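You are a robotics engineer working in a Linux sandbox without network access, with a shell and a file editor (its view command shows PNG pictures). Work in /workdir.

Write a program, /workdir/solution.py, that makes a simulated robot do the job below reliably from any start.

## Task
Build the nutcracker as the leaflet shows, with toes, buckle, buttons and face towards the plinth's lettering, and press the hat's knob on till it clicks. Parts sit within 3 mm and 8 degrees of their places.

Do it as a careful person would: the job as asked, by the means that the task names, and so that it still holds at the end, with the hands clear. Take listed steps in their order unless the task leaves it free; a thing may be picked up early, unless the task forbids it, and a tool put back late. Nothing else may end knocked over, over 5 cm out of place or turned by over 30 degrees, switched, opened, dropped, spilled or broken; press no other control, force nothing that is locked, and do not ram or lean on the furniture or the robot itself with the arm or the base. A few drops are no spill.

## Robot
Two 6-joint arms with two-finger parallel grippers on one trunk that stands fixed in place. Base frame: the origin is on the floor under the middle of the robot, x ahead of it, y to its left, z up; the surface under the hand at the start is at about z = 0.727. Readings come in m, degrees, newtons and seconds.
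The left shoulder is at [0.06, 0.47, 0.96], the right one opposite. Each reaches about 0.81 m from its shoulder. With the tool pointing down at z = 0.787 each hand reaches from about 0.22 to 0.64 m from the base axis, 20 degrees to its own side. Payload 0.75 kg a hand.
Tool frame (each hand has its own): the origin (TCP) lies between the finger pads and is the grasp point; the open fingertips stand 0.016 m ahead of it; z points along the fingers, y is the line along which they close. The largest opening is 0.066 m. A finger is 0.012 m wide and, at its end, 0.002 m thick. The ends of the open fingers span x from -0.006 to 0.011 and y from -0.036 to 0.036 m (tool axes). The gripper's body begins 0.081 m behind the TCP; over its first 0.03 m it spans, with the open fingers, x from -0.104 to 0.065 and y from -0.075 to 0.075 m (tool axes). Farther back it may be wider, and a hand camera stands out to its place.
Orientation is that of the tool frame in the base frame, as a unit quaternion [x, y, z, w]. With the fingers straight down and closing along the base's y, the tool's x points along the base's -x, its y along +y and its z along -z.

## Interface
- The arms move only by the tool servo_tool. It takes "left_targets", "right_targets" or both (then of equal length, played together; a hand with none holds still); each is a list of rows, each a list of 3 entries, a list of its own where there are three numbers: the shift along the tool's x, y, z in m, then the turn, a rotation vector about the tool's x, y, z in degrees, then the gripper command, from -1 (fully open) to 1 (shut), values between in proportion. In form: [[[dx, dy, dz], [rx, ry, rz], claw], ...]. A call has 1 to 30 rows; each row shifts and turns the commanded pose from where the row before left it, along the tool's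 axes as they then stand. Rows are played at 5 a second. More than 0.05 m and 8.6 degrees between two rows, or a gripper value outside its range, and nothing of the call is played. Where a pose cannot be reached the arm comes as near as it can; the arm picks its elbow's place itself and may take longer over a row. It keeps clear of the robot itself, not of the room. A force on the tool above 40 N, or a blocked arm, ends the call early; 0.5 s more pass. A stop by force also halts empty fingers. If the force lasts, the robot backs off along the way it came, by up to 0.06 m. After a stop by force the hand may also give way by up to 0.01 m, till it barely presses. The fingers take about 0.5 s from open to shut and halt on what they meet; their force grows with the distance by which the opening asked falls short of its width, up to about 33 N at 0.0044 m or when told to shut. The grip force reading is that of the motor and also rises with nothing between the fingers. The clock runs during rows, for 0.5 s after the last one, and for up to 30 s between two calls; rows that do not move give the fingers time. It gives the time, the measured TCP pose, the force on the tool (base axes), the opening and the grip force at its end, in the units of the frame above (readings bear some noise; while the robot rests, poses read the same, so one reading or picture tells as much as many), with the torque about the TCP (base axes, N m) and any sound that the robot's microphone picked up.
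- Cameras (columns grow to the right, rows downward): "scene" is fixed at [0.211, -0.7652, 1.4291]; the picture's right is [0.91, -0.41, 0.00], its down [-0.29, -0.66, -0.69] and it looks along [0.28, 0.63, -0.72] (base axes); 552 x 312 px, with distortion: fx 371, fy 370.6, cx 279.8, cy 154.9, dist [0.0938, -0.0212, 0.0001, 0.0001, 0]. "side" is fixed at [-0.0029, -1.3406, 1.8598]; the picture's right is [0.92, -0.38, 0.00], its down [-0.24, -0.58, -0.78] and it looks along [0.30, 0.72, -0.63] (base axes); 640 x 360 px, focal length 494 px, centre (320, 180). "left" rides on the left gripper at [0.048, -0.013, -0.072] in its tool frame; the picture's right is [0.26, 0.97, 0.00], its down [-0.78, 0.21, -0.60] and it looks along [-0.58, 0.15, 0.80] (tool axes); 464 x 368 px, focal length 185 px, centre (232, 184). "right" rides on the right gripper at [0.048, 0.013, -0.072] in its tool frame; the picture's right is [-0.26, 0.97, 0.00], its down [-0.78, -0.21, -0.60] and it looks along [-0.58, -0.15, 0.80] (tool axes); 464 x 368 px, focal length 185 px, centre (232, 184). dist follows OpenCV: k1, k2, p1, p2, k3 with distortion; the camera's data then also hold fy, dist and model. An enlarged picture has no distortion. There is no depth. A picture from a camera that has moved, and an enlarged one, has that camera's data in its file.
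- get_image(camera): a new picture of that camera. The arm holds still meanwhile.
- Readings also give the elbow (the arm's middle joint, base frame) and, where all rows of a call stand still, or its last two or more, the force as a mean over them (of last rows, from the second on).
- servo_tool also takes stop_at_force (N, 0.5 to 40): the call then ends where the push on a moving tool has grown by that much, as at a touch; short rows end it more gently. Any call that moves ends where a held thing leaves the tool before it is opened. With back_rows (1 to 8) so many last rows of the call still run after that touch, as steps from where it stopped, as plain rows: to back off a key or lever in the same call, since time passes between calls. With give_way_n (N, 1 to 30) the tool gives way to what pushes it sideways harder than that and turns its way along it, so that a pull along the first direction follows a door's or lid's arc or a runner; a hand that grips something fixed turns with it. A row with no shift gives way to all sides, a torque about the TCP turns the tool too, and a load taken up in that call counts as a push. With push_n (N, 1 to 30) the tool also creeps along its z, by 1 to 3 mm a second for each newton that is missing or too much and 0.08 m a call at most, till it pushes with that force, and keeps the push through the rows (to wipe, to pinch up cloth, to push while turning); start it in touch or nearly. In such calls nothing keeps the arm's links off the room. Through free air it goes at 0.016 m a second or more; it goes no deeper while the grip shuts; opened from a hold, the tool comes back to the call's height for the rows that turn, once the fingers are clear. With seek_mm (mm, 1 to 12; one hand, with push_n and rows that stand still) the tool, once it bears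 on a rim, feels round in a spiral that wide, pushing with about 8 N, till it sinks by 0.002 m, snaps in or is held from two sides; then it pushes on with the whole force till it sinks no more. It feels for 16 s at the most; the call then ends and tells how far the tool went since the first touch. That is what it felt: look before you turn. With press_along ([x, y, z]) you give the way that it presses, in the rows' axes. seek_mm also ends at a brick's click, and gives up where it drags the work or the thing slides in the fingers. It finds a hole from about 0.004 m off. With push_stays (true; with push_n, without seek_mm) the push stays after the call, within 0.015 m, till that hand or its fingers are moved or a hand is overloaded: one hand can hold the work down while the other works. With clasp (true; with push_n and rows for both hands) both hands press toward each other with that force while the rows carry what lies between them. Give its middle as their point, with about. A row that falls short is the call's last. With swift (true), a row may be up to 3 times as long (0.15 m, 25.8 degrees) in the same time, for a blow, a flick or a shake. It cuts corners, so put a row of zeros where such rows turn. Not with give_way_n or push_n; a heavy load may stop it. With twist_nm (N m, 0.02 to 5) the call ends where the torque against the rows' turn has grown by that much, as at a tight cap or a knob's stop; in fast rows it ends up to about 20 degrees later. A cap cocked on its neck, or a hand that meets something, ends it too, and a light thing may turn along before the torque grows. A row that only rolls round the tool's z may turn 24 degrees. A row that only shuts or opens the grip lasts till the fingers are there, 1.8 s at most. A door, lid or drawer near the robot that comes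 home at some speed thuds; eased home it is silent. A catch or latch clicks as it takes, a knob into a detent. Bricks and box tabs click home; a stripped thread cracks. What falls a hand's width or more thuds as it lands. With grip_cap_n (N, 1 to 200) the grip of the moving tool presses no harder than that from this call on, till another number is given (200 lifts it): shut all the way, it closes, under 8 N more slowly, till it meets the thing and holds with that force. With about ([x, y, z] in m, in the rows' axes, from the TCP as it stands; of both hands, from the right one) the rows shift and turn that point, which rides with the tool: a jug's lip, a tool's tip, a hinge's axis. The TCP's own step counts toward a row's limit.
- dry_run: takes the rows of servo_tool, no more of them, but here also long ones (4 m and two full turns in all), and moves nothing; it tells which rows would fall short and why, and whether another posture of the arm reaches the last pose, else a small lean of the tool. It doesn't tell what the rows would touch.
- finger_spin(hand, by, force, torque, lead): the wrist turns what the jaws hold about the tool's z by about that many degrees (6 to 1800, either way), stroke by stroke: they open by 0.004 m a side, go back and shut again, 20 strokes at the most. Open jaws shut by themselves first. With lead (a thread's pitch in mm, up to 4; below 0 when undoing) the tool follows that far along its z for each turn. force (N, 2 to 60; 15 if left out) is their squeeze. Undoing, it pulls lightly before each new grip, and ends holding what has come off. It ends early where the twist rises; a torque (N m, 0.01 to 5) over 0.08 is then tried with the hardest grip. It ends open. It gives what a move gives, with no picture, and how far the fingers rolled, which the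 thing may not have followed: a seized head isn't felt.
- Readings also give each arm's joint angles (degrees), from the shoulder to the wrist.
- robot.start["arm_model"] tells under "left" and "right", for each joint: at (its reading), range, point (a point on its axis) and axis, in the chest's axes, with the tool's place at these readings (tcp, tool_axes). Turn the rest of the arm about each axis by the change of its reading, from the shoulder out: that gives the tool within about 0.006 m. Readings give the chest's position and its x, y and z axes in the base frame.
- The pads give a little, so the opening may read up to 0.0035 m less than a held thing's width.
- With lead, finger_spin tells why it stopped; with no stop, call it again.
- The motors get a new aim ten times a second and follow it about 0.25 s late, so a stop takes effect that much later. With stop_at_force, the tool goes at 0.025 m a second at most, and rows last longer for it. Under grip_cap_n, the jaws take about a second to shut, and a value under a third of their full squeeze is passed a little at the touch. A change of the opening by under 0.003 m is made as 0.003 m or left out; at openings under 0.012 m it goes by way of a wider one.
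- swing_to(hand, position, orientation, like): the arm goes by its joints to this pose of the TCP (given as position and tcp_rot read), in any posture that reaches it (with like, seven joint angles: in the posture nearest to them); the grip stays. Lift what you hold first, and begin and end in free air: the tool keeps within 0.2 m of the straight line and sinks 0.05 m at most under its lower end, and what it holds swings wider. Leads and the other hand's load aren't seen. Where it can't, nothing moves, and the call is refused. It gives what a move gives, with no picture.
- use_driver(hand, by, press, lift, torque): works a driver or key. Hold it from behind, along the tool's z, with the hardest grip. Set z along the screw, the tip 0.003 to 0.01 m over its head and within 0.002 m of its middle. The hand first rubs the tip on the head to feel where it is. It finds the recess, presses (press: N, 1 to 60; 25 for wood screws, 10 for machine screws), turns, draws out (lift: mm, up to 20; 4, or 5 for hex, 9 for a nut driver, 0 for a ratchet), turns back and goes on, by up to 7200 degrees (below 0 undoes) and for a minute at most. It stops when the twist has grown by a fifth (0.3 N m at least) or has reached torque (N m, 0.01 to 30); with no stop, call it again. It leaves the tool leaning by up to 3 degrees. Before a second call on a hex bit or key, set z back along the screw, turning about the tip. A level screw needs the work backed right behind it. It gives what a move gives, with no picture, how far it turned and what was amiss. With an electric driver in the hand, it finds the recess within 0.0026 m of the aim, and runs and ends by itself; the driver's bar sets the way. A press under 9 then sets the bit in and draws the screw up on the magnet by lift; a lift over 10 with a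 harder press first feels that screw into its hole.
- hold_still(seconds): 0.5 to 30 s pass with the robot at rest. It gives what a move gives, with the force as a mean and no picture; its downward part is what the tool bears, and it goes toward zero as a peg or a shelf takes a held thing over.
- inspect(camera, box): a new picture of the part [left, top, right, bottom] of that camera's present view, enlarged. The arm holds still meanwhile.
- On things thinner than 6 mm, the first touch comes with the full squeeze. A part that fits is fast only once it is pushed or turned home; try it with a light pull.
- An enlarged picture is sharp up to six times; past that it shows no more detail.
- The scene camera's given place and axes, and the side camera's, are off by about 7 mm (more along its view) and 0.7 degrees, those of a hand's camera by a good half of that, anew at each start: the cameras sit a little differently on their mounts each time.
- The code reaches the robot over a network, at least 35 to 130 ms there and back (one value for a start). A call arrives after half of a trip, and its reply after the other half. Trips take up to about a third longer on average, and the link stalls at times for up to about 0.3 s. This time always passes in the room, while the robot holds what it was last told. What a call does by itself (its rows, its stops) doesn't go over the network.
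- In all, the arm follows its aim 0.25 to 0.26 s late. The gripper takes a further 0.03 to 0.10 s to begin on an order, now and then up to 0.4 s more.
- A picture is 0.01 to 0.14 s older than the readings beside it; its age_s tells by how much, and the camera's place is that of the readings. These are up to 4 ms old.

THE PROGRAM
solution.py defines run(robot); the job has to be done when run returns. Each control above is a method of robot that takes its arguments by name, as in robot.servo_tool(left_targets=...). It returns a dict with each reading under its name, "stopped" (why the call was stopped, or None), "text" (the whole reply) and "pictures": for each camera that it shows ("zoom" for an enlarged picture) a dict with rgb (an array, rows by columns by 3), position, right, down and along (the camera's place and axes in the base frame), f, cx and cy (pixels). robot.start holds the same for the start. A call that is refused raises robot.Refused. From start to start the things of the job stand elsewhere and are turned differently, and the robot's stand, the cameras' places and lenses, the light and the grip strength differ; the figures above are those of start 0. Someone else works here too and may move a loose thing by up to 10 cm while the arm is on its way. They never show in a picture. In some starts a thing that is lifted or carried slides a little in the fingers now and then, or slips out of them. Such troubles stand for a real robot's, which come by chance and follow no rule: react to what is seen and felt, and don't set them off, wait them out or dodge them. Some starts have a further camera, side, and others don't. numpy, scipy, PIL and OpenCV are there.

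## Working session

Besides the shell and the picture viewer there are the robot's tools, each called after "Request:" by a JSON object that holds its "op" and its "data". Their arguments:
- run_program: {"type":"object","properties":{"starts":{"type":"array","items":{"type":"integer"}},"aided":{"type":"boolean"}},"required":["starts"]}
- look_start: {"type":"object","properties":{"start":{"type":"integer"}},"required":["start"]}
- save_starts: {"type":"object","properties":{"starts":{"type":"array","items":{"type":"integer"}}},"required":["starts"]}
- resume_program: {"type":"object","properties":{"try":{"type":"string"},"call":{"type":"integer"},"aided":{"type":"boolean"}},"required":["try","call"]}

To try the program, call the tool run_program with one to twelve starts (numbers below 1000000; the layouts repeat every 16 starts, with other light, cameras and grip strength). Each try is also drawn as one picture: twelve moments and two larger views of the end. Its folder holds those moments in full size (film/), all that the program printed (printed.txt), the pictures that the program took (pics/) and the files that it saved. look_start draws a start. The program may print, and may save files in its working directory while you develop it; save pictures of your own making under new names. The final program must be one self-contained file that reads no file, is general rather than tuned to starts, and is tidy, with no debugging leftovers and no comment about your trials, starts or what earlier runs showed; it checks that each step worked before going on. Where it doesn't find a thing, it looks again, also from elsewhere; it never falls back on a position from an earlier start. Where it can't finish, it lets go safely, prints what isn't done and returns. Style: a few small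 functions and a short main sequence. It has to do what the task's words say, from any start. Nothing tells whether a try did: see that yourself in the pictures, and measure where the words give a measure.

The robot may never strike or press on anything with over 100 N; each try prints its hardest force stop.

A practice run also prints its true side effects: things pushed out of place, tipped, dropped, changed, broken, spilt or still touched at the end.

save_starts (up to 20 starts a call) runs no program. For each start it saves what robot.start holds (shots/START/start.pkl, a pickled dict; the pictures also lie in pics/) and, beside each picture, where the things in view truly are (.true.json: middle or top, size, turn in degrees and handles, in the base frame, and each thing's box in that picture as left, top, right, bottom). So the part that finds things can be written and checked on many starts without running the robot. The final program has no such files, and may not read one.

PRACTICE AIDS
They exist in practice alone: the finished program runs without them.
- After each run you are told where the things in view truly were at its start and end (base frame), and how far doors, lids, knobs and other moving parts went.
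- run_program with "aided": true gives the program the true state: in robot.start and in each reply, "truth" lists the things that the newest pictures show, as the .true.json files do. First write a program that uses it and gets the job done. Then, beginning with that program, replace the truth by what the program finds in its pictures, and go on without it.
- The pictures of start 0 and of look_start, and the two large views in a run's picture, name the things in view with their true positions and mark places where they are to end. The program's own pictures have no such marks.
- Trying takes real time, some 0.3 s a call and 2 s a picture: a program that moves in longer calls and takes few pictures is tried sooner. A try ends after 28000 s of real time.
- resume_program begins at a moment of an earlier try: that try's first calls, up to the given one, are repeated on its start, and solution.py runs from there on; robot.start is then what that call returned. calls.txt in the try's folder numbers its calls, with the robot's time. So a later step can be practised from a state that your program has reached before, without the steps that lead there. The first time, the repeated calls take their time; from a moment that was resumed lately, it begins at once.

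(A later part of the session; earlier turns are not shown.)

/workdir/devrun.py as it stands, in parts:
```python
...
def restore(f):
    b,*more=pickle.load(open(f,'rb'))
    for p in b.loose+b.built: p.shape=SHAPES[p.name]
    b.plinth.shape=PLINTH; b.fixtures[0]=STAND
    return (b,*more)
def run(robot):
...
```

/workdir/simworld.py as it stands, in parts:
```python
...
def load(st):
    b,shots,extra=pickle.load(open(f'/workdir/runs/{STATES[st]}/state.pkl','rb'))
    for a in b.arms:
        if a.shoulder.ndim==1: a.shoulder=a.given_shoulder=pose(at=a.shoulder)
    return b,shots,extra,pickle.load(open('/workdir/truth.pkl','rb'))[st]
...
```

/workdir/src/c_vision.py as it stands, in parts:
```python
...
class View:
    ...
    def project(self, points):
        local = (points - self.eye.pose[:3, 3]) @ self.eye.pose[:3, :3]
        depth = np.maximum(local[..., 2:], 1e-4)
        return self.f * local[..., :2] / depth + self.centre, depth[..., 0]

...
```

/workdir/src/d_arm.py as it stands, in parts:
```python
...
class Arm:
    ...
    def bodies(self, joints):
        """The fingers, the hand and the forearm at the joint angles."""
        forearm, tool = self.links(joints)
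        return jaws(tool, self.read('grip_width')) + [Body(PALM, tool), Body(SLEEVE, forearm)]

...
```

```bash
cd /workdir && cat src/i_handling.py src/j_main.py; cat devrun.py; cat build.py
```

```text
# ---------------------------------------------------------------- taking and putting down

def see_resting(bench, arm, part, reach):
    """Measure where a part rests before the fingers."""
    views = [bench.shoot(arm).close_up(part.corners)]
    before = part.pose  #DEV
    seen = search(views, part, bench.scene(), [part.pose], grid(reach, MM, (X, Y)), 1.5 * MM, spread(10, 10, 0.5, 1, 1, 5))
    trace('observe', 'resting', views, bench.scene(), [part], [before], [seen])  #DEV
    if seen < STILL_THERE:
        raise Trouble(f'the {part.name} is no longer in its place')


def track(bench, arm, part, views):
    """Measure a part that may have slid and turned between the fingers; rates the fit."""
    tool = arm.pose
    axes = np.kron(np.eye(2), tool[:3, :3])
    poses = list(tool @ spin(Y, np.array([0, -15, 15]) * DEG) @ inv(tool) @ part.pose)
    poses += list(part.pose @ spin(Z, np.array([-15, 15]) * DEG)) * (part.name in KEYED)
    seen = search(views, part, bench.scene(), poses, grid(12 * MM, MM, tool[:3, [0, 2]].T), MM,
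                  axes @ spread(3, 1, 3, 8, 8, 8) @ axes.T, [view.eye for view in views[1:]])
    arm.in_hand = inv(tool) @ part.pose
    return seen


def clasp(arm, part):
    arm.held, arm.in_hand = part, inv(arm.pose) @ part.pose
    arm.grip(arm.opening)
    trace('grip', arm.opening - GAP, arm.read('grip_width'), arm.read('grasp_force'))  #DEV


def unclasp(arm):
    arm.held = None
    arm.grip(arm.read('grip_width') + 1.7 * GAP)


def lift_clear(bench, arm):
    """Raise the held part till it is clear of everything, pegs included."""
    start, balls = arm.pose, carried(arm.held.pose, arm.held.shape.balls)
    height = next((h for h in np.arange(0, 0.13, 0.01) if clearance(balls + [0, 0, h, 0], bench.scene(arm.held)) > 15 * MM), 0)
    arm.slide(raised(start, height + 10 * MM), 10 * MM)


def back_off(arm):
    arm.slide(arm.pose @ pose(at=-BACK * Z))


def take(bench, arm, part, grasp, width):
    arm.opening = min(width + GAP, OPEN)
    bench.travel(bench.other(arm), PARK)
    bench.travel(arm, arm.inverse(part.pose @ grasp @ pose(at=-BACK * Z)))
    see_resting(bench, arm, part, 12 * MM)
    arm.slide(part.pose @ grasp @ pose(at=-0.8 * BACK * Z))
    arm.slide(part.pose @ grasp, 10 * MM)
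    see_resting(bench, arm, part, 4 * MM)
    arm.settle(part.pose @ grasp, MM)
    arm.taken_at = arm.pose, part.corners[:, 2].min()
    clasp(arm, part)
    arm.slide(drawn_out(part.name, part.pose) @ arm.pose, 6 * MM)
    lift_clear(bench, arm)


def can_hold(bench, arm, places):
    """Whether the arm can hold its part at each of the poses, with room for the hand."""
    joints = arm.inverse(places @ inv(arm.in_hand))
    hand = arm.balls(joints, arm.opening)[..., :-len(arm.held.shape.balls), :]
    return (slack(joints) > -2 * DEG) & (clearance(hand, bench.scene(arm.held)) > -MM)


def put_down(bench, arm, *wanted):
    """Set the held part down as its grip allows: in the wanted pose, in a free place, or where it was taken."""
    part, places = arm.held, np.array([*wanted, *bench.stands(arm.held)])
    views = [bench.shoot(arm).close_up(part.corners)]
    before = part.pose  #DEV
    seen = track(bench, arm, part, views)
    trace('observe', 'held', views, bench.scene(), [part], [before], [seen])  #DEV
    suited = places[can_hold(bench, arm, places) & can_hold(bench, arm, raised(places, LIFT))]
    tool, ground = (suited[0] @ inv(arm.in_hand), bench.board.pose[2, 3]) if len(suited) else arm.taken_at
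    tool = raised(tool, ground - apply(tool @ arm.in_hand, part.shape.corners)[:, 2].min())
    bench.travel(arm, arm.inverse(raised(tool, LIFT)))
    arm.slide(raised(tool, 4 * MM), 10 * MM)
    arm.move(arm.inverse(raised(tool, -2 * MM)), learning=0)
    unclasp(arm)
    back_off(arm)


# ---------------------------------------------------------------- fitting a part

def sight(bench, arm, part, base):
    """Measure a part and what it goes on together, with both cameras; the rest of the work shifts with the latter."""
    shots, before, steady = [bench.shoot(arm), bench.shoot(bench.other(arm))], base.pose, spread(2, 2, 0.7, 0.3, 0.3, 2)
    of_part, of_base = ([shot.close_up(body.corners) for shot in shots] for body in (part, base))
    was = [part.pose, base.pose]  #DEV
    seen = [search(of_base, base, bench.scene(), [before], grid(12 * MM, MM, (X, Y)), 1.5 * MM, steady, shots[1:]),
            track(bench, arm, part, of_part)]
    priors = {part: (part.pose, spread(2, 3)), base: (base.pose, steady), shots[1]: (shots[1].pose, spread(1, 0.2))}
    fit(of_part + of_base, [part, base], bench.scene(), priors, 1.5 * MM)
    trace('observe', 'sight', of_part + of_base, bench.scene(), [part, base], was, seen[::-1])  #DEV
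    found, base.pose = base.pose, before
    if min(seen) < STILL_THERE:
        raise Trouble(f'the {part.name} or the {base.name} is not where it should be')
    bench.shift_work(moved(before, offset(before, found) * [1, 1, 1, 0, 0, base is bench.plinth]) @ inv(before))
    base.pose, arm.in_hand = found, inv(arm.pose) @ part.pose


def over(arm, place, height):
    """The tool pose that holds the part at a height over a place."""
    return place @ pose(at=height * Z) @ inv(arm.in_hand)


def height_over(arm, place):
    return (inv(place) @ arm.held.pose)[2, 3]


def push_home(arm, place):
    """Ease the held part down to its place, stirring it where it sticks."""
    stalls = 0
    while (height := height_over(arm, place)) > 0.5 * MM and stalls < 3:
        arm.move(arm.inverse(over(arm, place, max(height - 6 * MM, -2 * MM))), learning=0)
        trace('step', 'down', arm, place)  #DEV
        if height_over(arm, place) < 1.8 * MM:
            break
        if height_over(arm, place) > height - 2 * MM:
            arm.press(over(arm, place, height_over(arm, place)), 2 + stalls, (1 + stalls) * MM)
            trace('step', 'stir', arm, place)  #DEV
        stalls = stalls + 1 if height_over(arm, place) > height - MM else 0


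def press_on(arm):
    """Press the held part down ever harder till it clicks, keeping the figure from leaning."""
    start, aside = arm.pose, np.zeros(3)
    for force in range(2, 28, 2):
        if arm.heard_click:
            break
        arm.press(start, force, aside=aside)
        aside += 0.7 * offset(arm.pose, start)[:3] * [1, 1, 0]
        trace('press', force, fmt(offset(start, arm.pose)[:3] * 1000), fmt(arm.read('wrist_force')))  #DEV


def thread(bench, arm, base, seat, entry):
    """Bring the held part over its seat, under the other arm's camera, and slide it down."""
    part = arm.held
    bench.travel(arm, arm.inverse(over(arm, base.pose @ seat, entry + HOVER)))
    points = np.vstack([part.corners, apply(base.pose @ seat, part.shape.corners)])
    ahead = [over(arm, base.pose @ seat, height) @ pose(at=-back * Z) for height, back in ((entry / 2, 0), (0, 0), (0, BACK))]
    bench.face(bench.other(arm), [part, base], points, [bench.shoot(arm).frame], ahead=ahead)
    sight(bench, arm, part, base)
    for _ in range(5):
        if not can_hold(bench, arm, np.array([raised(base.pose @ seat, height) for height in (0, entry)])).all():
            break
        arm.slide(over(arm, base.pose @ seat, entry + 14 * MM), 6 * MM)
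        arm.slide(over(arm, base.pose @ seat, entry + 9 * MM), 7 * MM)
        sight(bench, arm, part, base)
        for height in (5, 2):
            arm.slide(over(arm, base.pose @ seat, entry + height * MM))
            trace('step', 'near', arm, base.pose @ seat)  #DEV
        push_home(arm, base.pose @ seat)
        if height_over(arm, base.pose @ seat) < entry - 4 * MM:
            return
        arm.slide(over(arm, base.pose @ seat, entry + HOVER))
    raise Trouble(f'the {part.name} does not go onto the {base.name}')


def mount(bench, arm, base, seat, entry):
    """Fit the held part and let go of it."""
    thread(bench, arm, base, seat, entry)
    if arm.held.name == 'knob':
        press_on(arm)
    arm.press(arm.pose, 0)
    unclasp(arm)
    back_off(arm)


def sits(bench, arm, part):
    """Whether a part, which that arm's camera faces, is in the place that the leaflet's next step shows."""
    _, base, seat, _ = bench.step
    if norm(offset(base.pose @ seat, part.pose)[:3]) > 10 * MM:
        return False
    bench.face(bench.other(arm), [part, base], part.corners, [bench.shoot(arm).frame])
    sight(bench, arm, part, base)
    miss = inv(base.pose @ seat) @ part.pose
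    turn = norm(offset(pose(), miss)[3:]) if part.name in KEYED else norm(miss[:3, 2] - Z)
    trace('SITS', part.name, fmt([*miss[:3, 3] * 1000, turn / DEG]))  #DEV
    if part.name == 'knob':
        return any(arm.heard_click for arm in bench.arms)
    return norm(miss[:3, 3]) < 2.2 * MM and turn < 5 * DEG


# ---------------------------------------------------------------- the job

def set_aside(bench, part):
    """Bring a part to a free place on the board."""
    examine(bench, part)
    arm, grasp, width, place, _ = bench.plan(part)
    take(bench, arm, part, grasp, width)
    put_down(bench, arm, place)


def add_part(bench):
    """Do the leaflet's next step, if need be by way of places on the board where the part is gripped anew."""
    kind, base, seat, entry = bench.step
    parts = [part for part in bench.loose if part.name == kind]
    if not parts:
        raise Trouble(f'no {kind} is to be seen')
    part = min(parts, key=lambda part: norm(part.middle - bench.plinth.middle))
    for _ in range(5):
        if sits(bench, examine(bench, part), part):
            break
        arm, grasp, width, place, last = bench.plan(part, base.pose @ seat, entry)
        take(bench, arm, part, grasp, width)
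        if last:
            mount(bench, arm, base, inv(base.pose) @ place, entry)
        else:
            put_down(bench, arm, place)
        if sits(bench, arm, part):
            break
    else:
        raise Trouble(f'the {kind} keeps ending up badly')
    bench.loose.remove(part)
    bench.built.append(part)


def clear_hands(bench):
    """Put down whatever is held and take both hands away."""
    for arm in sorted(bench.arms, key=lambda arm: arm.held is not None):
        if arm.held:
            lift_clear(bench, arm)
            put_down(bench, arm)
        elif clearance(arm.balls(arm.joints, arm.opening), bench.scene()) < 15 * MM:
            back_off(arm)
        bench.travel(arm, PARK)


def build(bench):
    """Work through the leaflet; after any trouble, clear the hands and look over the table again."""
    survey(bench, calibrate(bench))
    troubles, lost = collections.Counter(), False
    while len(bench.built) < len(STEPS) and troubles[len(bench.built)] < 5:
        try:
            if lost:
                clear_hands(bench)
                survey(bench, bench.tour())
                lost = False
            elif not bench.built:  # a part that leans on the robot's stand could slide under it
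                for part in [part for part in bench.loose if room(part.corners, [STAND]).min() < 8 * MM]:
                    set_aside(bench, part)
            add_part(bench)
        except Trouble as trouble:
            print(f'Trouble: {trouble}.')
            troubles[len(bench.built)] += 1
            lost = True


def run(robot):
    bench = Bench(robot)
    for stage in (build, clear_hands, clear_hands):
        try:
            stage(bench)
        except (Trouble, robot.Refused) as trouble:
            print(f'Stopped: {trouble}.')
    left = [step[0] for step in STEPS[len(bench.built):]]
    print(f'Not fitted: {", ".join(left)}.' if left else 'The nutcracker is built and its knob has clicked.')
import sys; sys.path.insert(0,'/workdir')
import dev
from dev import *
TRUTH=[]
def verdict(things):
    P=[t for t in things if 'plinth' in t['name']][0]; T=pose(Z*P['yaw']*DEG,P['centre'])@pose(at=-.0625*Z); base={'plinth':pose()}; out=[]; ok=True
    for k,on,seat,e in STEPS:
        S=base[on]@pose(at=np.array(seat)*MM); base.setdefault(k,S); m=apply(T@S,SHAPES[k].middle)
        t=min([t for t in things if t['name'].endswith(k)],key=lambda t:norm(t['centre']-m),default=None)
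        if t is None: out.append(k+'?'); continue
        d=norm(t['centre']-m)*1000; y=(t['yaw']-P['yaw']+180)%360-180 if k in KEYED else 0; ok&=d<3 and abs(y)<8 and t['tilt']<8
        out.append(f'{k[:2]}{d:.0f}'+f'/{y:+.0f}'*(k in KEYED)+f't{t["tilt"]}'*(t['tilt']>1))
    return ('OK ' if ok else 'FAIL ')+' '.join(out)
class Counted:
    def __init__(s,robot,n=0): s.robot,s.n,s.start,s.Refused,s.pics=robot,n,robot.start,robot.Refused,0
    def servo_tool(s,**k): s.n+=1; return s.robot.servo_tool(**k)
    def swing_to(s,**k): s.n+=1; return s.robot.swing_to(**k)
    def inspect(s,**k): s.n+=1; s.pics+=1; r=s.robot.inspect(**k); TRUTH.append((NOBS[0]+1,s.n,r.get('truth'))); return r
def save(b,name,*more):
    r=b.arms[0].robot; R=[a.reading for a in b.arms]
    for a in b.arms: a.robot=None; a.reading={k:v for k,v in a.reading.items() if k!='pictures'}
    pickle.dump((b,*more),open(name,'wb'))
    for a,x in zip(b.arms,R): a.robot=r; a.reading=x
def restore(f):
    b,*more=pickle.load(open(f,'rb'))
    for p in b.loose+b.built: p.shape=SHAPES[p.name]
    b.plinth.shape=PLINTH; b.fixtures[0]=STAND
    return (b,*more)
def run(robot):
    out,sys.stdout=sys.stdout,open('log.txt','w')
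    R=Counted(robot); t0=time.time(); add0,survey0=dev.add_part,dev.survey
    def add(b):
        save(b,f'state{R.n}.pkl'); print(f'== {len(b.built)} {b.step[0]} call {R.n} pics {R.pics} t {max(a.reading["time"] for a in b.arms):.0f} cpu {time.process_time():.0f} wall {time.time()-t0:.0f}',flush=True)
        if len(b.built)>=STOP[0] and R.pics: raise SystemExit
        HOOK['keep']=lambda n,*m:save(b,n,*m); add0(b)
    def sur(b,views):
        save(b,f'survey{R.n}.pkl',views); NS.append(len(b.built))
        if len(NS)>6 or NS[1:].count(len(b.built))>2: raise SystemExit
        HOOK['keep']=lambda n,*m:save(b,n,*m); survey0(b,views)
    dev.add_part,dev.survey=add,sur; STOP=[99]; NS=[]
    if robot.start['time']>1:
        f,*stop=open('/workdir/resume.txt').read().split(); b=restore(f)[0]; R.n=int(f.split('state')[-1][:-4]); STOP=[int(x) for x in stop] or STOP
        for a in b.arms: a.robot=R
        dev.Bench,B0=(lambda r:(setattr(dev,'Bench',B0),b)[1]),dev.Bench; dev.calibrate=lambda b:None
        dev.survey=lambda b,v:v and sur(b,v)
        if len(STOP)>1: dev.clear_hands=lambda b:sys.exit()
    try: dev.run(R)
    except SystemExit: pass
    except Exception:
        import traceback; traceback.print_exc(file=out); print('CRASH')
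    pickle.dump((LAG,TRUTH),open('lag.pkl','wb'))
    if 'truth' in robot.start: print('VERDICT',verdict(sum((robot.get_image(camera=c)['truth'] for c in ('scene','left','right')),[])))
    print(f'== end call {R.n} pics {R.pics} cpu {time.process_time():.0f} wall {time.time()-t0:.0f} mem {__import__("resource").getrusage(0).ru_maxrss>>10}',flush=True); sys.stdout=out
"""build.py -> final.py (tidy concatenation of src/)"""
import glob,re
s=''.join(open(f).read() for f in sorted(glob.glob('/workdir/src/[a-y]_*.py')))
s=''.join(l for l in s.splitlines(True) if not l.rstrip().endswith('#DEV'))
assert 'trace(' not in s
open('/workdir/final.py','w').write(s); compile(s,'final','exec'); print(len(s.splitlines()),'lines; longest',max(map(len,s.splitlines())))
```

```bash
cd /workdir; cat dev.py; cat tmp/ob.py; cat redo.py; cat tmp/short.py; ls runs | tail -8
```

```text
import pickle,sys,glob,time,os
os.environ['OPENBLAS_NUM_THREADS']='1'
sys.path.insert(0,'/workdir/tmp')
from mont import mont
import kin
for f in sorted(glob.glob('/workdir/src/[a-y]_*.py')): exec(compile(open(f).read(),f,'exec'))
def draw(view,outlines=None,scale=1,bodies=None,scene=None):
    im=cv2.resize(view.rgb,None,fx=scale,fy=scale,interpolation=cv2.INTER_CUBIC)
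    if outlines is None: outlines=outlines_of([view],bodies,scene or bodies,0.0005)
    for o in outlines:
        if o.view is view:
            px=view.project(apply(o.body.pose,o.points))[0]; w=o.match(1.0)[1]
            for p,k in zip(px,w):
                cv2.circle(im,tuple((((p+.5)*scale-.5)*16).astype(int).tolist()),10,(0,255,0) if k>0.3 else (255,0,255),-1,cv2.LINE_AA,4)
    return im
def tpose(t):
    return pose(Z*t['yaw']*DEG,[*t['centre'][:2],t['foot_top_z'][0]])
from scipy.spatial import cKDTree
def psolve(outlines,priors,widths,makers,params,psig=3.0,free=None):
    """makers: {body: fn(params)->Shape}"""
    names=[k for k in params if free is None or k in free]
    cache={}
    def dshape(fn):
        if fn not in cache:
            class Spy(dict):
                used=set()
                def __getitem__(s,k): s.used.add(k); return dict.__getitem__(s,k)
            sp=Spy(params); sp.used=set(); S=fn(sp); d={}
            for k in names:
                if k in sp.used:
                    S2=fn({**params,k:params[k]+0.003}); dist,j=cKDTree(np.c_[S2.points,1e-3*(S2.left+S2.right)]).query(np.c_[S.points,1e-3*(S.left+S.right)])
                    d[k]=(S2.points[j]-S.points)/0.003*(dist<2e-5)[:,None]
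            cache[fn]=d
        return cache[fn]
    slot={b:np.arange(6*i,6*i+6) for i,b in enumerate(priors)}; n0=6*len(slot); N=n0+len(names); tot=np.zeros(len(names))
    for width in widths:
        H=np.zeros((N,N));g=np.zeros(N)
        for b,(T,W) in priors.items(): H[np.ix_(slot[b],slot[b])]=W; g[slot[b]]=W@offset(b.pose,T)
        H[n0:,n0:]=np.eye(len(names))/psig**2; g[n0:]=-tot/psig**2
        for o in outlines:
            px=max(0.8,width*o.scale); miss,w=o.match(px); sl=o.slopes(); slope=sl[0][:,:3]; J=[];I=[]
            for b,sg in zip((o.body,o.view.eye),sl):
                if b in slot: J.append(sg); I+=list(slot[b])
            if o.body in makers:
                for k,d in dshape(makers[o.body]).items(): J.append(((slope@o.body.pose[:3,:3])*d[o.index]).sum(1)[:,None]); I.append(n0+names.index(k))
            if not J: continue
            J=np.hstack(J); A=J.T*w/px**2; H[np.ix_(I,I)]+=A@J; g[I]+=A@miss
        st=np.linalg.solve(H,g); tot+=st[n0:]
        for b in priors: b.pose=moved(b.pose,st[slot[b]])
        for o in outlines:
            if o.body in makers:
                for k,d in dshape(makers[o.body]).items(): o.points=o.points+d[o.index]*st[n0+names.index(k)]
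    for k,t in zip(names,tot): params[k]+=t
    S={fn:fn(params) for fn in set(makers.values())}
    for b,fn in makers.items(): b.shape=S[fn]
    return dict(zip(names,np.sqrt(np.diag(inv(H))[n0:])))
HOOK={}
def trace(what,*a):
    if what in HOOK: return HOOK[what](*a)
    print(what,*[round(float(x),3) if isinstance(x,(float,np.floating)) else x for x in a],flush=True)
def style(name,cost,arm,grasp,home): s=int(grasp[1]); return f'{name}:{"LR"[arm]}{s//6*10 if s<96 else "END"}{"f"*(s//3%2)}{["","s","X"][s%3]}({cost:.1f})'
HOOK['plan']=lambda *a:print('plan',style(*a),'home' if a[-1] else 'rest',flush=True)
NOBS=[0]
def fmt(v,n=1): return '['+' '.join(f'{x:.{n}f}' for x in v)+']'
LAST={}
def altof(b):
    F=LAST[b]; par=max(f[0] for f in F)/2
    return max([(r-par)*e for r,e,T in F if norm(kin.diff(T,b.pose)[3:])>12]+[0])/max((r-par)*e for r,e,T in F)
def _observe(what,views,scene,bodies,before,seen):
    NOBS[0]+=1; outlines=outlines_of(views,bodies,scene,0.0005); alt=''
    if what=='examine': alt='alt '+fmt([altof(bodies[0])],2)
    print(f'obs{NOBS[0]}',what,*[f'{b.name}:{r:.2f} {fmt(kin.diff(T,b.pose))}' for T,b,r in zip(before,bodies,seen)],alt,flush=True)
    if 'keep' in HOOK: HOOK['keep'](f'obs{NOBS[0]:03d}.pkl',what,views,bodies,before)
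    mont([draw(v,outlines) for v in views],f'obs{NOBS[0]:03d}.jpg',len(views),1)
HOOK['search']=lambda b,f:LAST.update({b:f}) if len(LAST)<3000 else 0
HOOK['furnishings']=HOOK['bump']=lambda *a:0
def _survey(b,views,found):
    R={p:r for r,p in found}; print('survey',*[f'{p.name}{R[p]*100:.0f}'+('' if p.pose[2,2]>.98 else f'(t{np.degrees(np.arccos(p.pose[2,2])):.0f})') for p in b.loose],f'cpu {time.process_time():.0f}',flush=True)
HOOK['survey']=_survey
HOOK['observe']=_observe
LAG=[]
def _reading(a):
    LAG.append((a.side,a.aim.copy(),a.joints-a.offsets,a.reading['time'],a.read('wrist_force'),a.held is not None))
    t=a.reading.get('heard')
    if t: print('SOUND',repr(t),flush=True)
HOOK['reading']=_reading
def _step(what,a,place): print(' ',what,fmt(kin.diff(place,a.held.pose)),'F',fmt(a.read('wrist_force'),0),flush=True)
HOOK['step']=_step
FIXS=[]
HOOK['fix']=lambda a,c:FIXS.append(c)
def _cal(b,w,fixes): print('calibrated',f'{w:.1f}',len(fixes),'of',len(FIXS),'sup',fmt(np.percentile(FIXS,[0,50]),2),*[fmt(np.degrees(a.offsets))+fmt(kin.diff(a.given_shoulder,a.shoulder)) for a in b.arms],'t',b.arms[1].reading['time'],flush=True)
HOOK['calibrated']=_cal
import copyreg
NAMED={**SHAPES,'PLINTH':PLINTH,'BOARD':BOARD,'LEAFLET':LEAFLET,'PALM':PALM,'SLEEVE':SLEEVE,'STAND':STAND.shape,'UNSEEN':UNSEEN.shape,**{f'J{i}':s for i,(_,s) in enumerate(JAWS)}}
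def named(n): return NAMED[n]
copyreg.pickle(Shape,lambda s:(named,(next(k for k,v in NAMED.items() if v is s),)))
def mkview(png,f,c,eye): return View(dict(rgb=cv2.imdecode(png,1),f=f,cx=c[0]+.5,cy=c[1]+.5),eye)
copyreg.pickle(View,lambda v:(mkview,(cv2.imencode('.png',np.uint8(v.rgb))[1],v.f,v.centre,None),{'eye':v.eye}))
HOOK['settle']=lambda a,g:print('  settle',fmt(kin.diff(g,a.pose)[:3]),flush=True)
WORST=[]
HOOK['adjust']=lambda w:WORST.append(w.max())

def _vcopy(s): v=object.__new__(View); v.__dict__.update(s.__dict__); return v
View.__copy__=_vcopy
import cv2,numpy as np,sys,glob
d=glob.glob(f'/workdir/runs/{sys.argv[1]}*')[0]+'/'; cols=int(sys.argv[2]); sc=float(sys.argv[3]); T=[]
for a in sys.argv[4:]:
    n,_,w=a.partition(':'); im=cv2.imread(f'{d}obs{int(n):03d}.jpg'); tiles=[im[:,i:i+464].copy() for i in range(0,im.shape[1],464)]
    for k,t in enumerate(tiles):
        if not w or str(k) in w: cv2.putText(t,f'{n}:{k}',(5,25),0,0.8,(0,255,255),2); T.append(cv2.resize(t,None,fx=sc,fy=sc,interpolation=cv2.INTER_AREA))
T+=[T[0]*0]*(-len(T)%cols); cv2.imwrite('/workdir/tmp/o.jpg',np.vstack([np.hstack(T[i:i+cols]) for i in range(0,len(T),cols)]))
"""redo(f): replay a saved observation with the present code"""
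from devrun import *
def redo(f,shift=None,pic=None):
    b,what,views,bodies,before=restore(f); out=[]
    for p,T in zip(bodies,before): p.pose=T
    for v in views: v.eye.pose=v.eye.expected
    if shift is not None: bodies[0].pose=moved(bodies[0].pose,shift)
    V=iter(views); E=iter(views); Shot.close_up=lambda *a:next(V); b.shoot=b.face=lambda *a,**k:next(E).eye; b.travel=lambda *a:0; arm=views[0].eye.arm
    HOOK['observe']=lambda w,vs,sc,bs,bf,seen:out.extend([seen,[kin.diff(T,p.pose) for T,p in zip(before,bs)],[p.pose for p in bs],altof(bs[0]) if w=='examine' else 0,pic is not None and pic.extend(draw(v,bodies=bs,scene=sc) for v in vs)])
    try:
        if what=='examine': examine(b,bodies[0])
        elif what=='resting': see_resting(b,arm,bodies[0],.012)
        elif what=='sight': sight(b,arm,*bodies)
        else: HOOK['observe'](what,views,b.scene(),bodies,before,[track(b,arm,bodies[0],views)])
    except Trouble: pass
    return (what,[p.name for p in bodies],*out[:4],b)
def files(*specs):
    for s in specs:
        r,_,n=s.partition(':')
        for d in sorted(glob.glob(f'/workdir/runs/{r}*')): yield from ([f'{d}/obs{int(k):03d}.pkl' for k in n.split(',')] if n else sorted(glob.glob(d+'/obs*.pkl')))
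if __name__=='__main__':
    pic=[]
    for f in files(*sys.argv[1:]):
        w,names,seen,d,T,alt,b=redo(f,pic=pic); print(f[14:-4],w,*[f'{n}:{s:.2f}{fmt(x)}' for n,s,x in zip(names,seen,d)],f'alt{alt:.2f}'*bool(alt),'rel'+fmt(kin.diff(np.eye(4),inv(T[1])@T[0])) if w=='sight' else '')
    mont(pic[:16],'/workdir/tmp/o.jpg',4,.75)
import sys,re,glob
import numpy as np
for d in sorted(sum((glob.glob(f'/workdir/runs/{a}*') for a in sys.argv[1:]),[])):
    print('#####',d[14:]); out=''
    for l in open((glob.glob(d+'/log.txt')+[d+'/printed.txt'])[0]).read().splitlines():
        V=[np.array(v.split(),float) for v in re.findall(r'\[([-\d. ]+)\]',l)]; w=l.split()
        big=lambda v,t,r:''.join([f'(d{np.linalg.norm(v[:3]):.0f})'*int(np.linalg.norm(v[:3])>t),f'(r{np.linalg.norm(v[3:]):.0f})'*int(np.linalg.norm(v[3:])>r)])
        R=[x[2:] for x in re.findall(r':(\d\.\d\d)',l)]
        if l.startswith('=='): out+=f'\n{w[1]} {w[2]} w{w[-1]}:' if w[1]!='end' else '\n'+l
        elif l.startswith('obs'):
            n=w[0][3:]
            if w[1]=='examine': out+=f' E{n}={R[0]}'+(f'/{V[1][0]*100:.0f}' if len(V)>1 and V[1][0] else '')+big(V[0],4,6)
            elif w[1]=='sight': out+=f' S{n}={R[0]}{big(V[0],2.5,3)},{R[1]}{big(V[1],2,2)}'
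            else: out+=f' {w[1][0]}{R[0]}{big(V[0],2.5,3)}'
        elif w[0]=='plan': out+=' '+w[1].split(':')[1]+('' if w[2]=='home' else '>'+w[2])
        elif w[0]=='other': out+=f' o{w[2][2:4]}'
        elif w[0]=='settle': out+='.'
        elif w[0]=='grip': out+='' if abs(float(w[1])-.0013-float(w[2]))<.0015 else f' grip{w[1]}/{w[2]}'
        elif w[0]=='near': out+=f' n{np.linalg.norm(V[0][:2]):.1f}'
        elif w[0]=='down': out+='v'
        elif w[0]=='stir': out+=f'~{V[0][2]:.0f}'
        elif w[0]=='press': out+='p'
        elif w[0]=='SITS': out+=f' SITS{np.linalg.norm(V[0][:3]):.1f}/{np.linalg.norm(V[0][3:]):.1f}'
        elif w[0]=='calibrated': out+=' '.join(w[:5])
        elif w[0]=='work': out+=f' work{w[1]}'+big(np.r_[V[0],0,0,0],2,9)
        else: out+=' '+l[:150]
    print(out)
029_start37
029_start56
030_start34
030_start37
030_start42
030_start45
030_start46
030_start47
```

```bash
cd /workdir && ./py tmp/short.py 030_start37 030_start46 | cut -c1-420; ./py - <<'E'
import pickle,json,glob
T=pickle.load(open('truth.pkl','rb'))
print(type(T)); t=T[5] if not isinstance(T,dict) else T[5]
for x in (t if isinstance(t,list) else t.values()): print(x)
E
```

```text
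##### 030_start37
calibrated 0.0 18 of 18 work0.647 survey boot73 boot68 chest65 arm65 arm63 leg62(t88) hat57 head57 drum56(t90) knob56(t88) leg52 skirt51 cpu 44
0 boot w246: E1=57/90(r25) L30f(1.0) r51 r62 S4=44,74 S5=45,77 n0.9 n0.9v~87vvvvvvvv~55vvvvvvvvvvvvv S6=40(r5),66 SITS0.7/4.9
1 boot w412: E7=60/86 L40(3.6)>rest r72 r66 h60 E11=68/87 R20(0.7) r41(r3) r43... S14=52,50 S15=57,50 n0.8 n1.1vvvvvvvvvvvvvvvvvvvv S16=42(r6),55 SITS0.4/5.9 o07 o09 E17=44/94(d5)(r177) S18=20(r10),60 Trouble: the boot or the plinth is not where it should be. work0.53 survey arm66 chest62 boot59 arm58 leg58(t91) knob57(t90) leg57 hat55 head54(t87) skirt54 drum54(t90) cpu 100
1 boot w722: E19=54/97 S20=45,59 SITS0.5/7.9 R20(0.8) r35(r4) r39 S23=46,55 S24=48,58 n1.1 n0.9vvvvvvvvvvvvvvvvv S25=35,54 SITS0.3/1.0
2 leg w880: E26=66 L40f(0.9) r71 r62... S29=57,69 S30=59,68 n1.0 n0.3vvvvvvvvvvv S31=71,54 SITS0.1/0.0
3 leg w985: E32=61/99(d39)(r180) L60s(6.8)>rest r73 r64 h63 E36=67 R20(0.7) r52 r47. S39=56,57 S40=53,57 n0.6 n0.8vv~47vvvv~34v~31v~26vvvvvv S41=60,53 SITS0.3/0.1
4 skirt w1223: E42=59/79 L50(8.4)>rest r41(r3) r30... grip0.05/0.0429 h35(d4)(r17) E46=58/82(r8) R30(2.4) r51 r51 S49=46,57 S50=46,57 n1.3 n0.4vvv S51=49,54 SITS0.6/0.6
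5 chest w1367: E52=68/76 R20(0.6) r37 r31 S55=43(d7)(r4),45 S56=42,51 n0.9 n0.3v S57=51,52 SITS1.1/0.7
6 arm w1454: E58=62 R30s(2.9) r62 r60 S61=67,50 S62=61,50 n0.9 n2.4vvvvvvvvvvvvv S63=54(d4),44 SITS0.6/0.1
7 arm w1587: E64=58 R20fs(2.2) r74 r67 S67=63,53 S68=65,55 n0.2 n0.2vvvvvvvv S69=53,47 SITS0.4/0.3
8 head w1711: o11 o48 E70=51/76(r46) R90f(6.3)>rest r46 r48. h41 E74=60/65 R40f(3.0)>rest r28 r23. h31(d4)(r17) E78=55/92(r16) R30(0.5) r58(r4) r53 S81=44,48 S82=43,50 n1.3 n0.4vv S83=47,48 SITS0.4/0.8
9 hat w1975: E84=72 R30(0.5) r66 r64.. SOUND 'thud' Trouble: the hat is not in the fingers. work0.645 survey knob63(t90) hat62 drum51(t90) cpu 177
9 hat w2114: E87=75 R30(0.5) r68 r65... S90=57,50(d2)(r3) S91=60,45 n0.8 n1.0v S92=59,57 SITS0.2/0.9
10 knob w2201: E93=59 R80s(5.4) r53 r48 S96=47,58 S97=47,61 n0.8 n1.0vvp SOUND 'snap'p S98=54,54 SITS0.1/0.6
11 drum w2325: E99=61 L70s(5.3) r48 r48. S102=52,59 S103=52,55 n0.7 n0.3vv S104=58,44 SITS0.9/0.3 The nutcracker is built and its knob has clicked. VERDICT FAIL bo1/+4 bo1/+0 le1 le1t180 sk1/+0 ch1/+1 ar2 ar2 he1/+3 ha1 kn1 dr1
== end call 1383 pics 377 cpu 195 wall 2428 mem 768
##### 030_start46
calibrated 0.0 18 of 19 work0.574 survey chest76 skirt70 hat68 arm67 leg62(t87) boot62 arm54 knob54(t12) drum52(t89) boot49 leg48(t179) head46(t89) cpu 67
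0 boot w286: o42 o12 E1=49/85 L0(0.6) r52(r4) r56. S4=59,59 S5=58,60 n0.2 n0.5vvvvvvvvvvvvvvvvvv S6=43,51 SITS0.7/2.0
1 boot w409: E7=74/83 L0f(0.6) r59 r50.. S10=55,52 S11=56,54 n0.4 n1.3vvvvvvvvvvvvvvv S12=57,57 SITS0.5/2.8
2 leg w527: E13=79 Trouble: no grasp takes the leg to its place. work0.6 survey chest71 arm70 hat67 arm64 skirt63 leg61(t87) knob59 leg58 drum52(t89) head49(t89) cpu 130
2 leg w665: E14=79 L10(0.6) r78 r70.. S17=66,56 S18=68,55 n0.9 n0.4vvvvvvvvvvv S19=77,64 SITS0.3/0.1
3 leg w775: E20=67/99 L120fs(7.8)>rest r72 r64.. h58 E24=78/100(d39)(r180) L70fs(2.1) r70 r62. S27=58,50 S28=62,50 n1.1 n1.1vvvvvvvvv S29=63,60 SITS0.3/0.1
4 skirt w943: E30=60/78 L0(0.5) r65 r61. S33=58,54 S34=60,54 n0.6 n0.9vvvv S35=60,49 SITS0.3/0.3
5 chest w1021: E36=60/78 R50(0.8) r47 r34..... S39=59,53 S40=58,57 n1.6 n1.8vv S41=58,56 SITS1.2/2.0
6 arm w1105: E42=54 R40s(3.0) r70 r69 S45=59,51 S46=58,49 n0.7 n0.8vvvvvvvvvvvv S47=51,57 SITS0.6/0.2
7 arm w1244: E48=65 R60fs(3.5) r62 r58 S51=57,63 S52=58,61 n2.1 n0.4vvvvvvvvvvv S53=53,59 SITS0.9/0.4
8 head w1383: o11 o36 E54=36/96(r20) L110X(26.6)>rest r34(d3) r38 grip0.042/0.039 h39(r15) E58=64/78(r6) R70fs(2.9) r52 r38(d3).. grip0.042/0.0474 S61=59(d3)(r9),52 S62=57,48 n0.8 n0.3vv~0 S63=65,49 SITS0.3/1.1
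9 hat w1642: E64=66 L20(0.5) r66 r61...... S67=62,55 S68=62,59 n0.6 n0.5vv S69=69,54 SITS0.9/0.5
10 knob w1743: o18 o63 E70=63/100(d11)(r112) R70s(4.5) r73 r62..... S73=54,64 S74=54,63 n0.9 n0.8vpp SOUND 'snap'p S75=64,58 SITS0.1/0.2
11 drum w1881: o06 o41 E76=43/71 L50s(1.4) r46 r46 S79=48,66 S80=47,66 n1.7 n4.7vv~4v S81=51,61 SITS1.5/1.4 The nutcracker is built and its knob has clicked. VERDICT FAIL bo1/+1 bo1/+1 le1 le1t180 sk1/+0 ch1/-1 ar2 ar2 he1/-4 ha1 kn1 dr0
== end call 1090 pics 295 cpu 199 wall 2041 mem 756
<class 'dict'>
{'name': 'green plinth', 'centre': [0.471, -0.029, 0.802], 'size': [0.17, 0.12, 0.125], 'yaw': -122.0, 'tilt': 0, 'foot_top_z': [0.74, 0.865]}
{'name': 'black boot', 'centre': [0.589, 0.09, 0.761], 'size': [0.025, 0.039, 0.042], 'yaw': -115.0, 'tilt': 0, 'foot_top_z': [0.74, 0.782]}
{'name': 'white leg', 'centre': [0.513, 0.115, 0.76], 'size': [0.023, 0.022, 0.04], 'yaw': -36.0, 'tilt': 0, 'foot_top_z': [0.74, 0.78]}
{'name': 'black boot', 'centre': [0.408, 0.124, 0.761], 'size': [0.025, 0.039, 0.042], 'yaw': -178.0, 'tilt': 0, 'foot_top_z': [0.74, 0.782]}
{'name': 'white leg', 'centre': [0.481, 0.321, 0.739], 'size': [0.023, 0.022, 0.04], 'yaw': -126.0, 'tilt': 90, 'foot_top_z': [0.723, 0.754]}
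{'name': 'belted coat skirt', 'centre': [0.692, 0.092, 0.757], 'size': [0.058, 0.042, 0.035], 'yaw': 11.0, 'tilt': 0, 'foot_top_z': [0.74, 0.775]}
{'name': 'red chest', 'centre': [0.437, -0.191, 0.773], 'size': [0.104, 0.04, 0.067], 'yaw': -122.0, 'tilt': 0, 'foot_top_z': [0.74, 0.807]}
{'name': 'red arm', 'centre': [0.26, -0.345, 0.767], 'size': [0.022, 0.022, 0.078], 'yaw': -152.0, 'tilt': 0, 'foot_top_z': [0.728, 0.806]}
{'name': 'red arm', 'centre': [0.391, -0.39, 0.767], 'size': [0.022, 0.022, 0.078], 'yaw': 71.0, 'tilt': 0, 'foot_top_z': [0.728, 0.806]}
{'name': 'painted head', 'centre': [0.573, -0.252, 0.747], 'size': [0.042, 0.048, 0.052], 'yaw': 62.0, 'tilt': 90, 'foot_top_z': [0.715, 0.779]}
{'name': 'tall black hat', 'centre': [0.284, -0.103, 0.764], 'size': [0.048, 0.046, 0.049], 'yaw': -167.0, 'tilt': 0, 'foot_top_z': [0.74, 0.789]}
{'name': 'blue drum', 'centre': [0.662, 0.28, 0.744], 'size': [0.032, 0.032, 0.036], 'yaw': -36.0, 'tilt': 90, 'foot_top_z': [0.727, 0.761]}
{'name': 'gold hat knob', 'centre': [0.361, -0.025, 0.748], 'size': [0.016, 0.016, 0.023], 'yaw': 43.0, 'tilt': 90, 'foot_top_z': [0.74, 0.756]}
{'name': 'grey project board', 'centre': [0.471, -0.029, 0.734], 'size': [0.66, 0.3, 0.012], 'yaw': -122.0, 'tilt': 0, 'foot_top_z': [0.728, 0.74]}
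```

```bash
cd /workdir && cat > tmp/raw.py <<'E'
"""raw.py cols scale crop RUN:n[:tiles] ... -> tmp/o.jpg (pictures without marks, cropped round the first body)"""
from devrun import *
cols,size,r=int(sys.argv[1]),int(sys.argv[2]),float(sys.argv[3]); T=[]
for a in sys.argv[4:]:
    run,n,*w=a.split(':'); b,what,views,bodies,before=restore(glob.glob(f'/workdir/runs/{run}*')[0]+f'/obs{int(n):03d}.pkl')
    for k,v in enumerate(views):
        if not w or str(k) in w[0]:
            p,d=v.project(bodies[0].middle); s=size/(2*r*MM*v.f/d); M=np.array([[s,0,size/2-s*p[0]],[0,s,size/2-s*p[1]]])
            t=cv2.warpAffine(np.uint8(v.rgb),M,(size,size),flags=cv2.INTER_CUBIC)[...,::-1].copy(); cv2.putText(t,f'{run[-2:]}:{n}:{k}',(5,18),0,0.55,(0,255,255),2); T.append(t)
T+=[T[0]*0]*(-len(T)%cols); cv2.imwrite('/workdir/tmp/o.jpg',np.vstack([np.hstack(T[i:i+cols]) for i in range(0,len(T),cols)]))
E
./py tmp/raw.py 4 330 32 030_start37:26 030_start37:36 030_start46:14 030_start46:24 030_start37:32 030_start46:20
```

```text
(no output)
```

View /workdir/tmp/o.jpg

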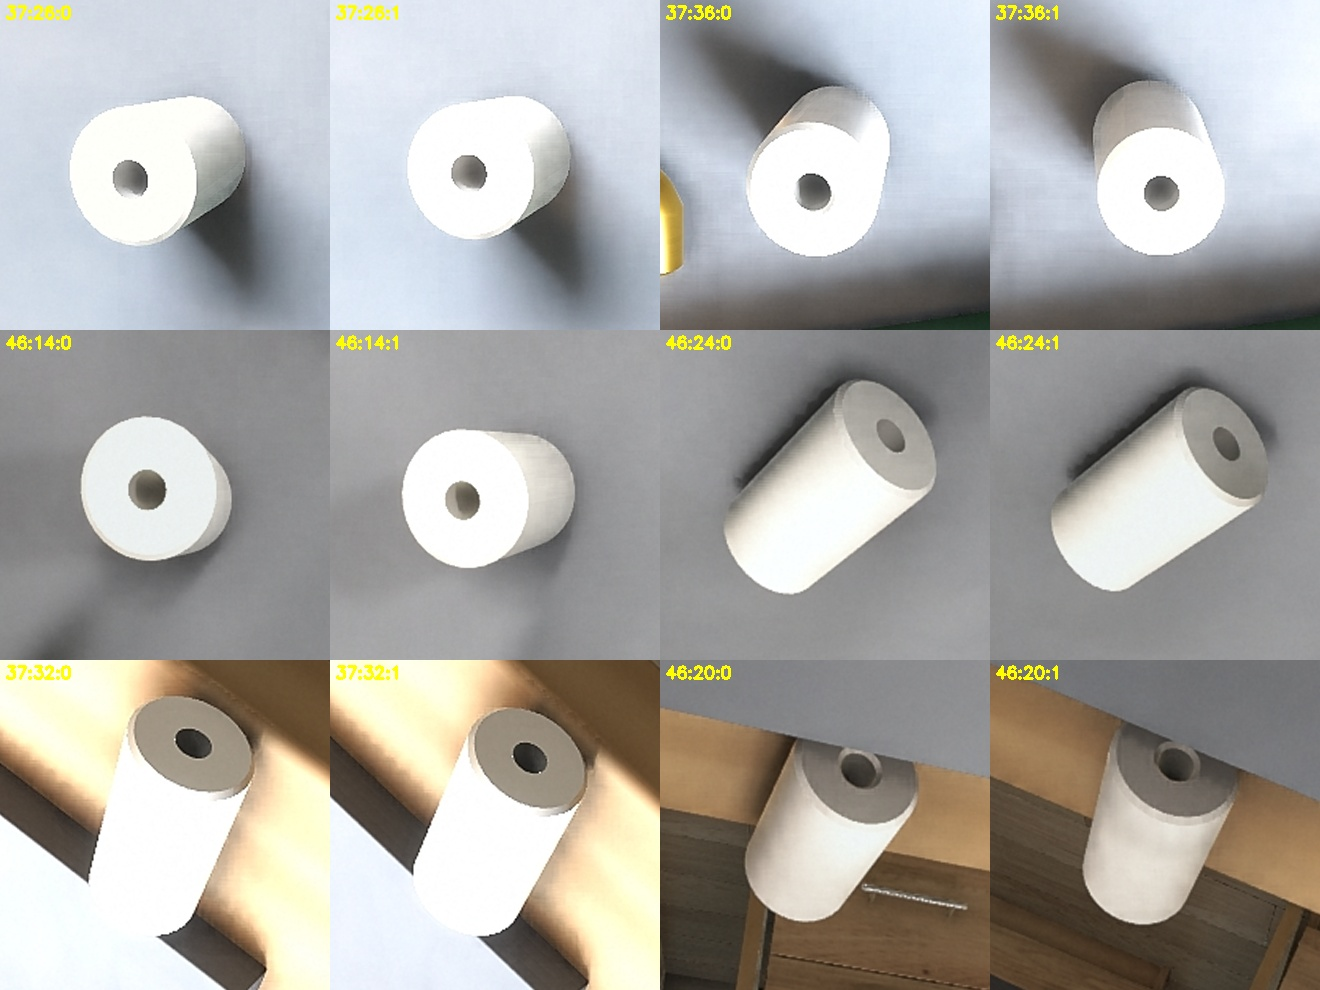

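```bash
cd /workdir && ./py tmp/short.py 030_start34 030_start45 | cut -c1-520; grep -n -A12 "obs85" runs/030_start37/log.txt | cut -c1-150 | head -12; ./py tmp/ob.py 030_start34 4 0.7 39 40 41 && cp tmp/o.jpg tmp/o1.jpg && ./py tmp/ob.py 030_start37 4 0.7 85 86 44 45 && ./py - <<'E'
import cv2,numpy as np
cv2.imwrite('tmp/o.jpg',np.vstack([cv2.imread('tmp/o1.jpg'),cv2.imread('tmp/o.jpg')]))
E
```

```text
##### 030_start34
calibrated 0.0 17 of 18 work0.625 survey arm67 leg64 head62 knob62(t88) skirt61(t23) hat58 chest57 boot55 leg53 arm52 drum50 boot47(t86) cpu 49
0 boot w244: o08 o39 E1=44/100(d8)(r63) L90f(4.3)>rest r17(d6) Trouble: the boot is no longer in its place. work0.625 survey arm68 knob67(t89) leg64 arm64 head63 hat63 leg60 boot60 chest59 skirt59(t23) boot51(t87) drum49 cpu 95
0 boot w391: o13 o50 E3=49/95 L80fs(5.7)>rest r39 r44.. h59 E7=57/89 L60s(1.8) r44 r49 S10=52(r8),57 S11=51(r4),57 n1.0 n0.9vvvvvvvvvvvvvvvvvv S12=41(r8),55 SITS0.3/7.2 E13=66/98(r14) S14=40(r19),62 SITS0.6/2.6
1 boot w632: E15=73/92 L10(0.8) r62 r67....... S18=51,55 S19=50,55 n1.7 n0.6v~91vvvvvvvvvvvvvvvv S20=47(d3),57(d2) SITS0.3/0.3
2 leg w753: E21=75 L20(0.6) r80 r76 S24=64,50(d2) S25=57,52 n0.7 n0.8vvvvvvvvvvvv S26=71,63 SITS0.3/0.0
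3 leg w863: E27=78 L20(0.7) r71 r56 S30=53,53 S31=53,55 n1.3 n1.3vv~44v~42v~40v~38v~36vv~32v~30vvvvvv S32=65,57 SITS0.2/0.1
4 skirt w1093: E33=71/83 L30(0.7) r50 r48 S36=48,61 S37=47,60 n0.6 n0.9vvv S38=47,60 SITS0.8/0.3
5 chest w1175: E39=62/80 R30(5.0)>rest r45 r04(d8) Trouble: the chest is no longer in its place. work0.587 survey arm67 knob66(t87) hat65 head63 chest62(t90) arm59 drum53 cpu 164
5 chest w1336: E42=73/70 R80fX(25.2)>rest r65 r64 Trouble: the chest is not in the fingers. work0.633 survey arm71 arm65 hat63 knob62(t88) chest62(t90) head62 drum52 cpu 204
5 chest w1502: E45=72/68 R100s(11.3)>rest r66 r62...... h63 E49=73/72 L80f(2.7) r67 r67 S52=53,50 S53=50,48 n0.5 n0.3vv S54=62,53 SITS0.8/1.3
6 arm w1705: E55=65 R50fs(3.2) r67 r58 S58=55,64 S59=56,63 n0.7 n0.9vvvvv~42vvvvvvvvvvvvvvv S60=58,47 SITS0.3/0.1
7 arm w1950: E61=66 R60fs(3.4) r67 r63. S64=60,61 S65=62,59 n1.3 n1.3vvvvvvvv S66=59,68 SITS0.2/0.1
8 head w2116: E67=58/16 R50(0.9) r53 r43 S70=50,52 S71=47,54 n0.8 n1.4v S72=53,57 SITS0.5/0.7
9 hat w2220: E73=72 L30(0.5) r53 r57 S76=53(d12),42(d2) S77=53,50 n0.3 n0.2vvv S78=62,56 SITS0.5/0.2
10 knob w2318: o13 o46 E79=53/50 R70s(4.0) r68(d3) r50 S82=52,55 S83=53,55 n1.0 n0.5vv SOUND 'snap'p S84=62,58 SITS0.4/0.3
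11 drum w2397: E85=62 L20(4.2)>rest r53 r49... h52 E89=58 R50(1.6) r50 r34 S92=52,67 S93=50,65 n2.8 n0.6vv S94=54,63 SITS1.0/1.2 The nutcracker is built and its knob has clicked. VERDICT OK bo1/-5 bo1/+0 le1 le1 sk1/+1 ch1/+1 ar2 ar2 he2/-1 ha1 kn1 dr1
== end call 1322 pics 394 cpu 249 wall 2536 mem 757
##### 030_start45
calibrated 0.0 18 of 19 work0.62 survey arm71 chest69 leg69(t179) boot67 hat66 boot60 head57 arm57 leg57(t89) knob57(t92) skirt54 drum46 cpu 36
0 boot w244: E1=72/83 L40(1.1) r67 r62 S4=62,60 S5=61,60 n0.8 n0.2vvvvvvvvvvvvvvvvvvvvvv S6=30,58 SITS0.4/1.2
1 boot w375: E7=68/80 L10f(0.8) r53(r3) r51...... S10=68(r4),58 S11=69,59 n0.2 n0.2vvvvvvvvvvvv S12=53(r4),57(d2) SITS0.6/3.6
2 leg w475: E13=77 Trouble: no grasp takes the leg to its place. work0.603 survey leg72 arm69 leg63(t89) knob62(t82) chest58 skirt57 arm55 head53 drum46 hat44 cpu 74
2 leg w595: E14=73 L30(0.7) r74 r64 S17=57,53 S18=57,53 n0.6 n1.0vvvvvvvvv S19=71,54 SITS0.4/0.1
3 leg w702: E20=67/99(d40)(r180) L70s(2.1) r79 r69 S23=53,58 S24=52,57 n1.1 n0.6vvvvvvvv S25=60,57 SITS0.4/0.1
4 skirt w791: o51 o31 E26=52/84 R50X(23.8)>rest r41 r37 Trouble: the skirt is not in the fingers. work0.622 survey arm73 chest68 arm67 hat62 knob59(t86) head53 drum48 skirt47 cpu 117
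4 skirt w932: E29=68/84 Trouble: no grasp takes the skirt to its place. work0.596 survey arm74 arm64 skirt61 hat59 chest58 knob56(t95) head55 drum45 cpu 138
4 skirt w1047: E30=58/85 Trouble: no grasp takes the skirt to its place. VERDICT FAIL bo0/+3 bo1/-3 le1 le1t180 sk280/-36 ch324/+75 ar353 ar347 he237/-99 ha349 kn370t90 dr328
== end call 725 pics 285 cpu 143 wall 1142 mem 749
297:obs85 resting hat:0.66 [0.3 0.2 -0.2 0.2 -0.2 -0.0] 
298-obs86 resting hat:0.64 [0.3 -0.0 0.2 0.1 -0.0 -0.0] 
299-  settle [1.2 -0.0 -0.4]
300-  settle [-0.1 0.0 1.9]
301-grip 0.044 0.0422 33.2
302-SOUND 'thud'
303-Trouble: the hat is not in the fingers.
304-work 0.645 [-0.7 -1.1 0.6]
305-survey knob63(t90) hat62 drum51(t90) cpu 177
306-== 9 hat call 1193 pics 329 t 1818 cpu 177 wall 2114
307-obs87 examine hat:0.75 [0.2 0.0 -0.2 -0.5 0.2 0.1] alt [0.00]
308-plan hat:R30(0.5) home
```

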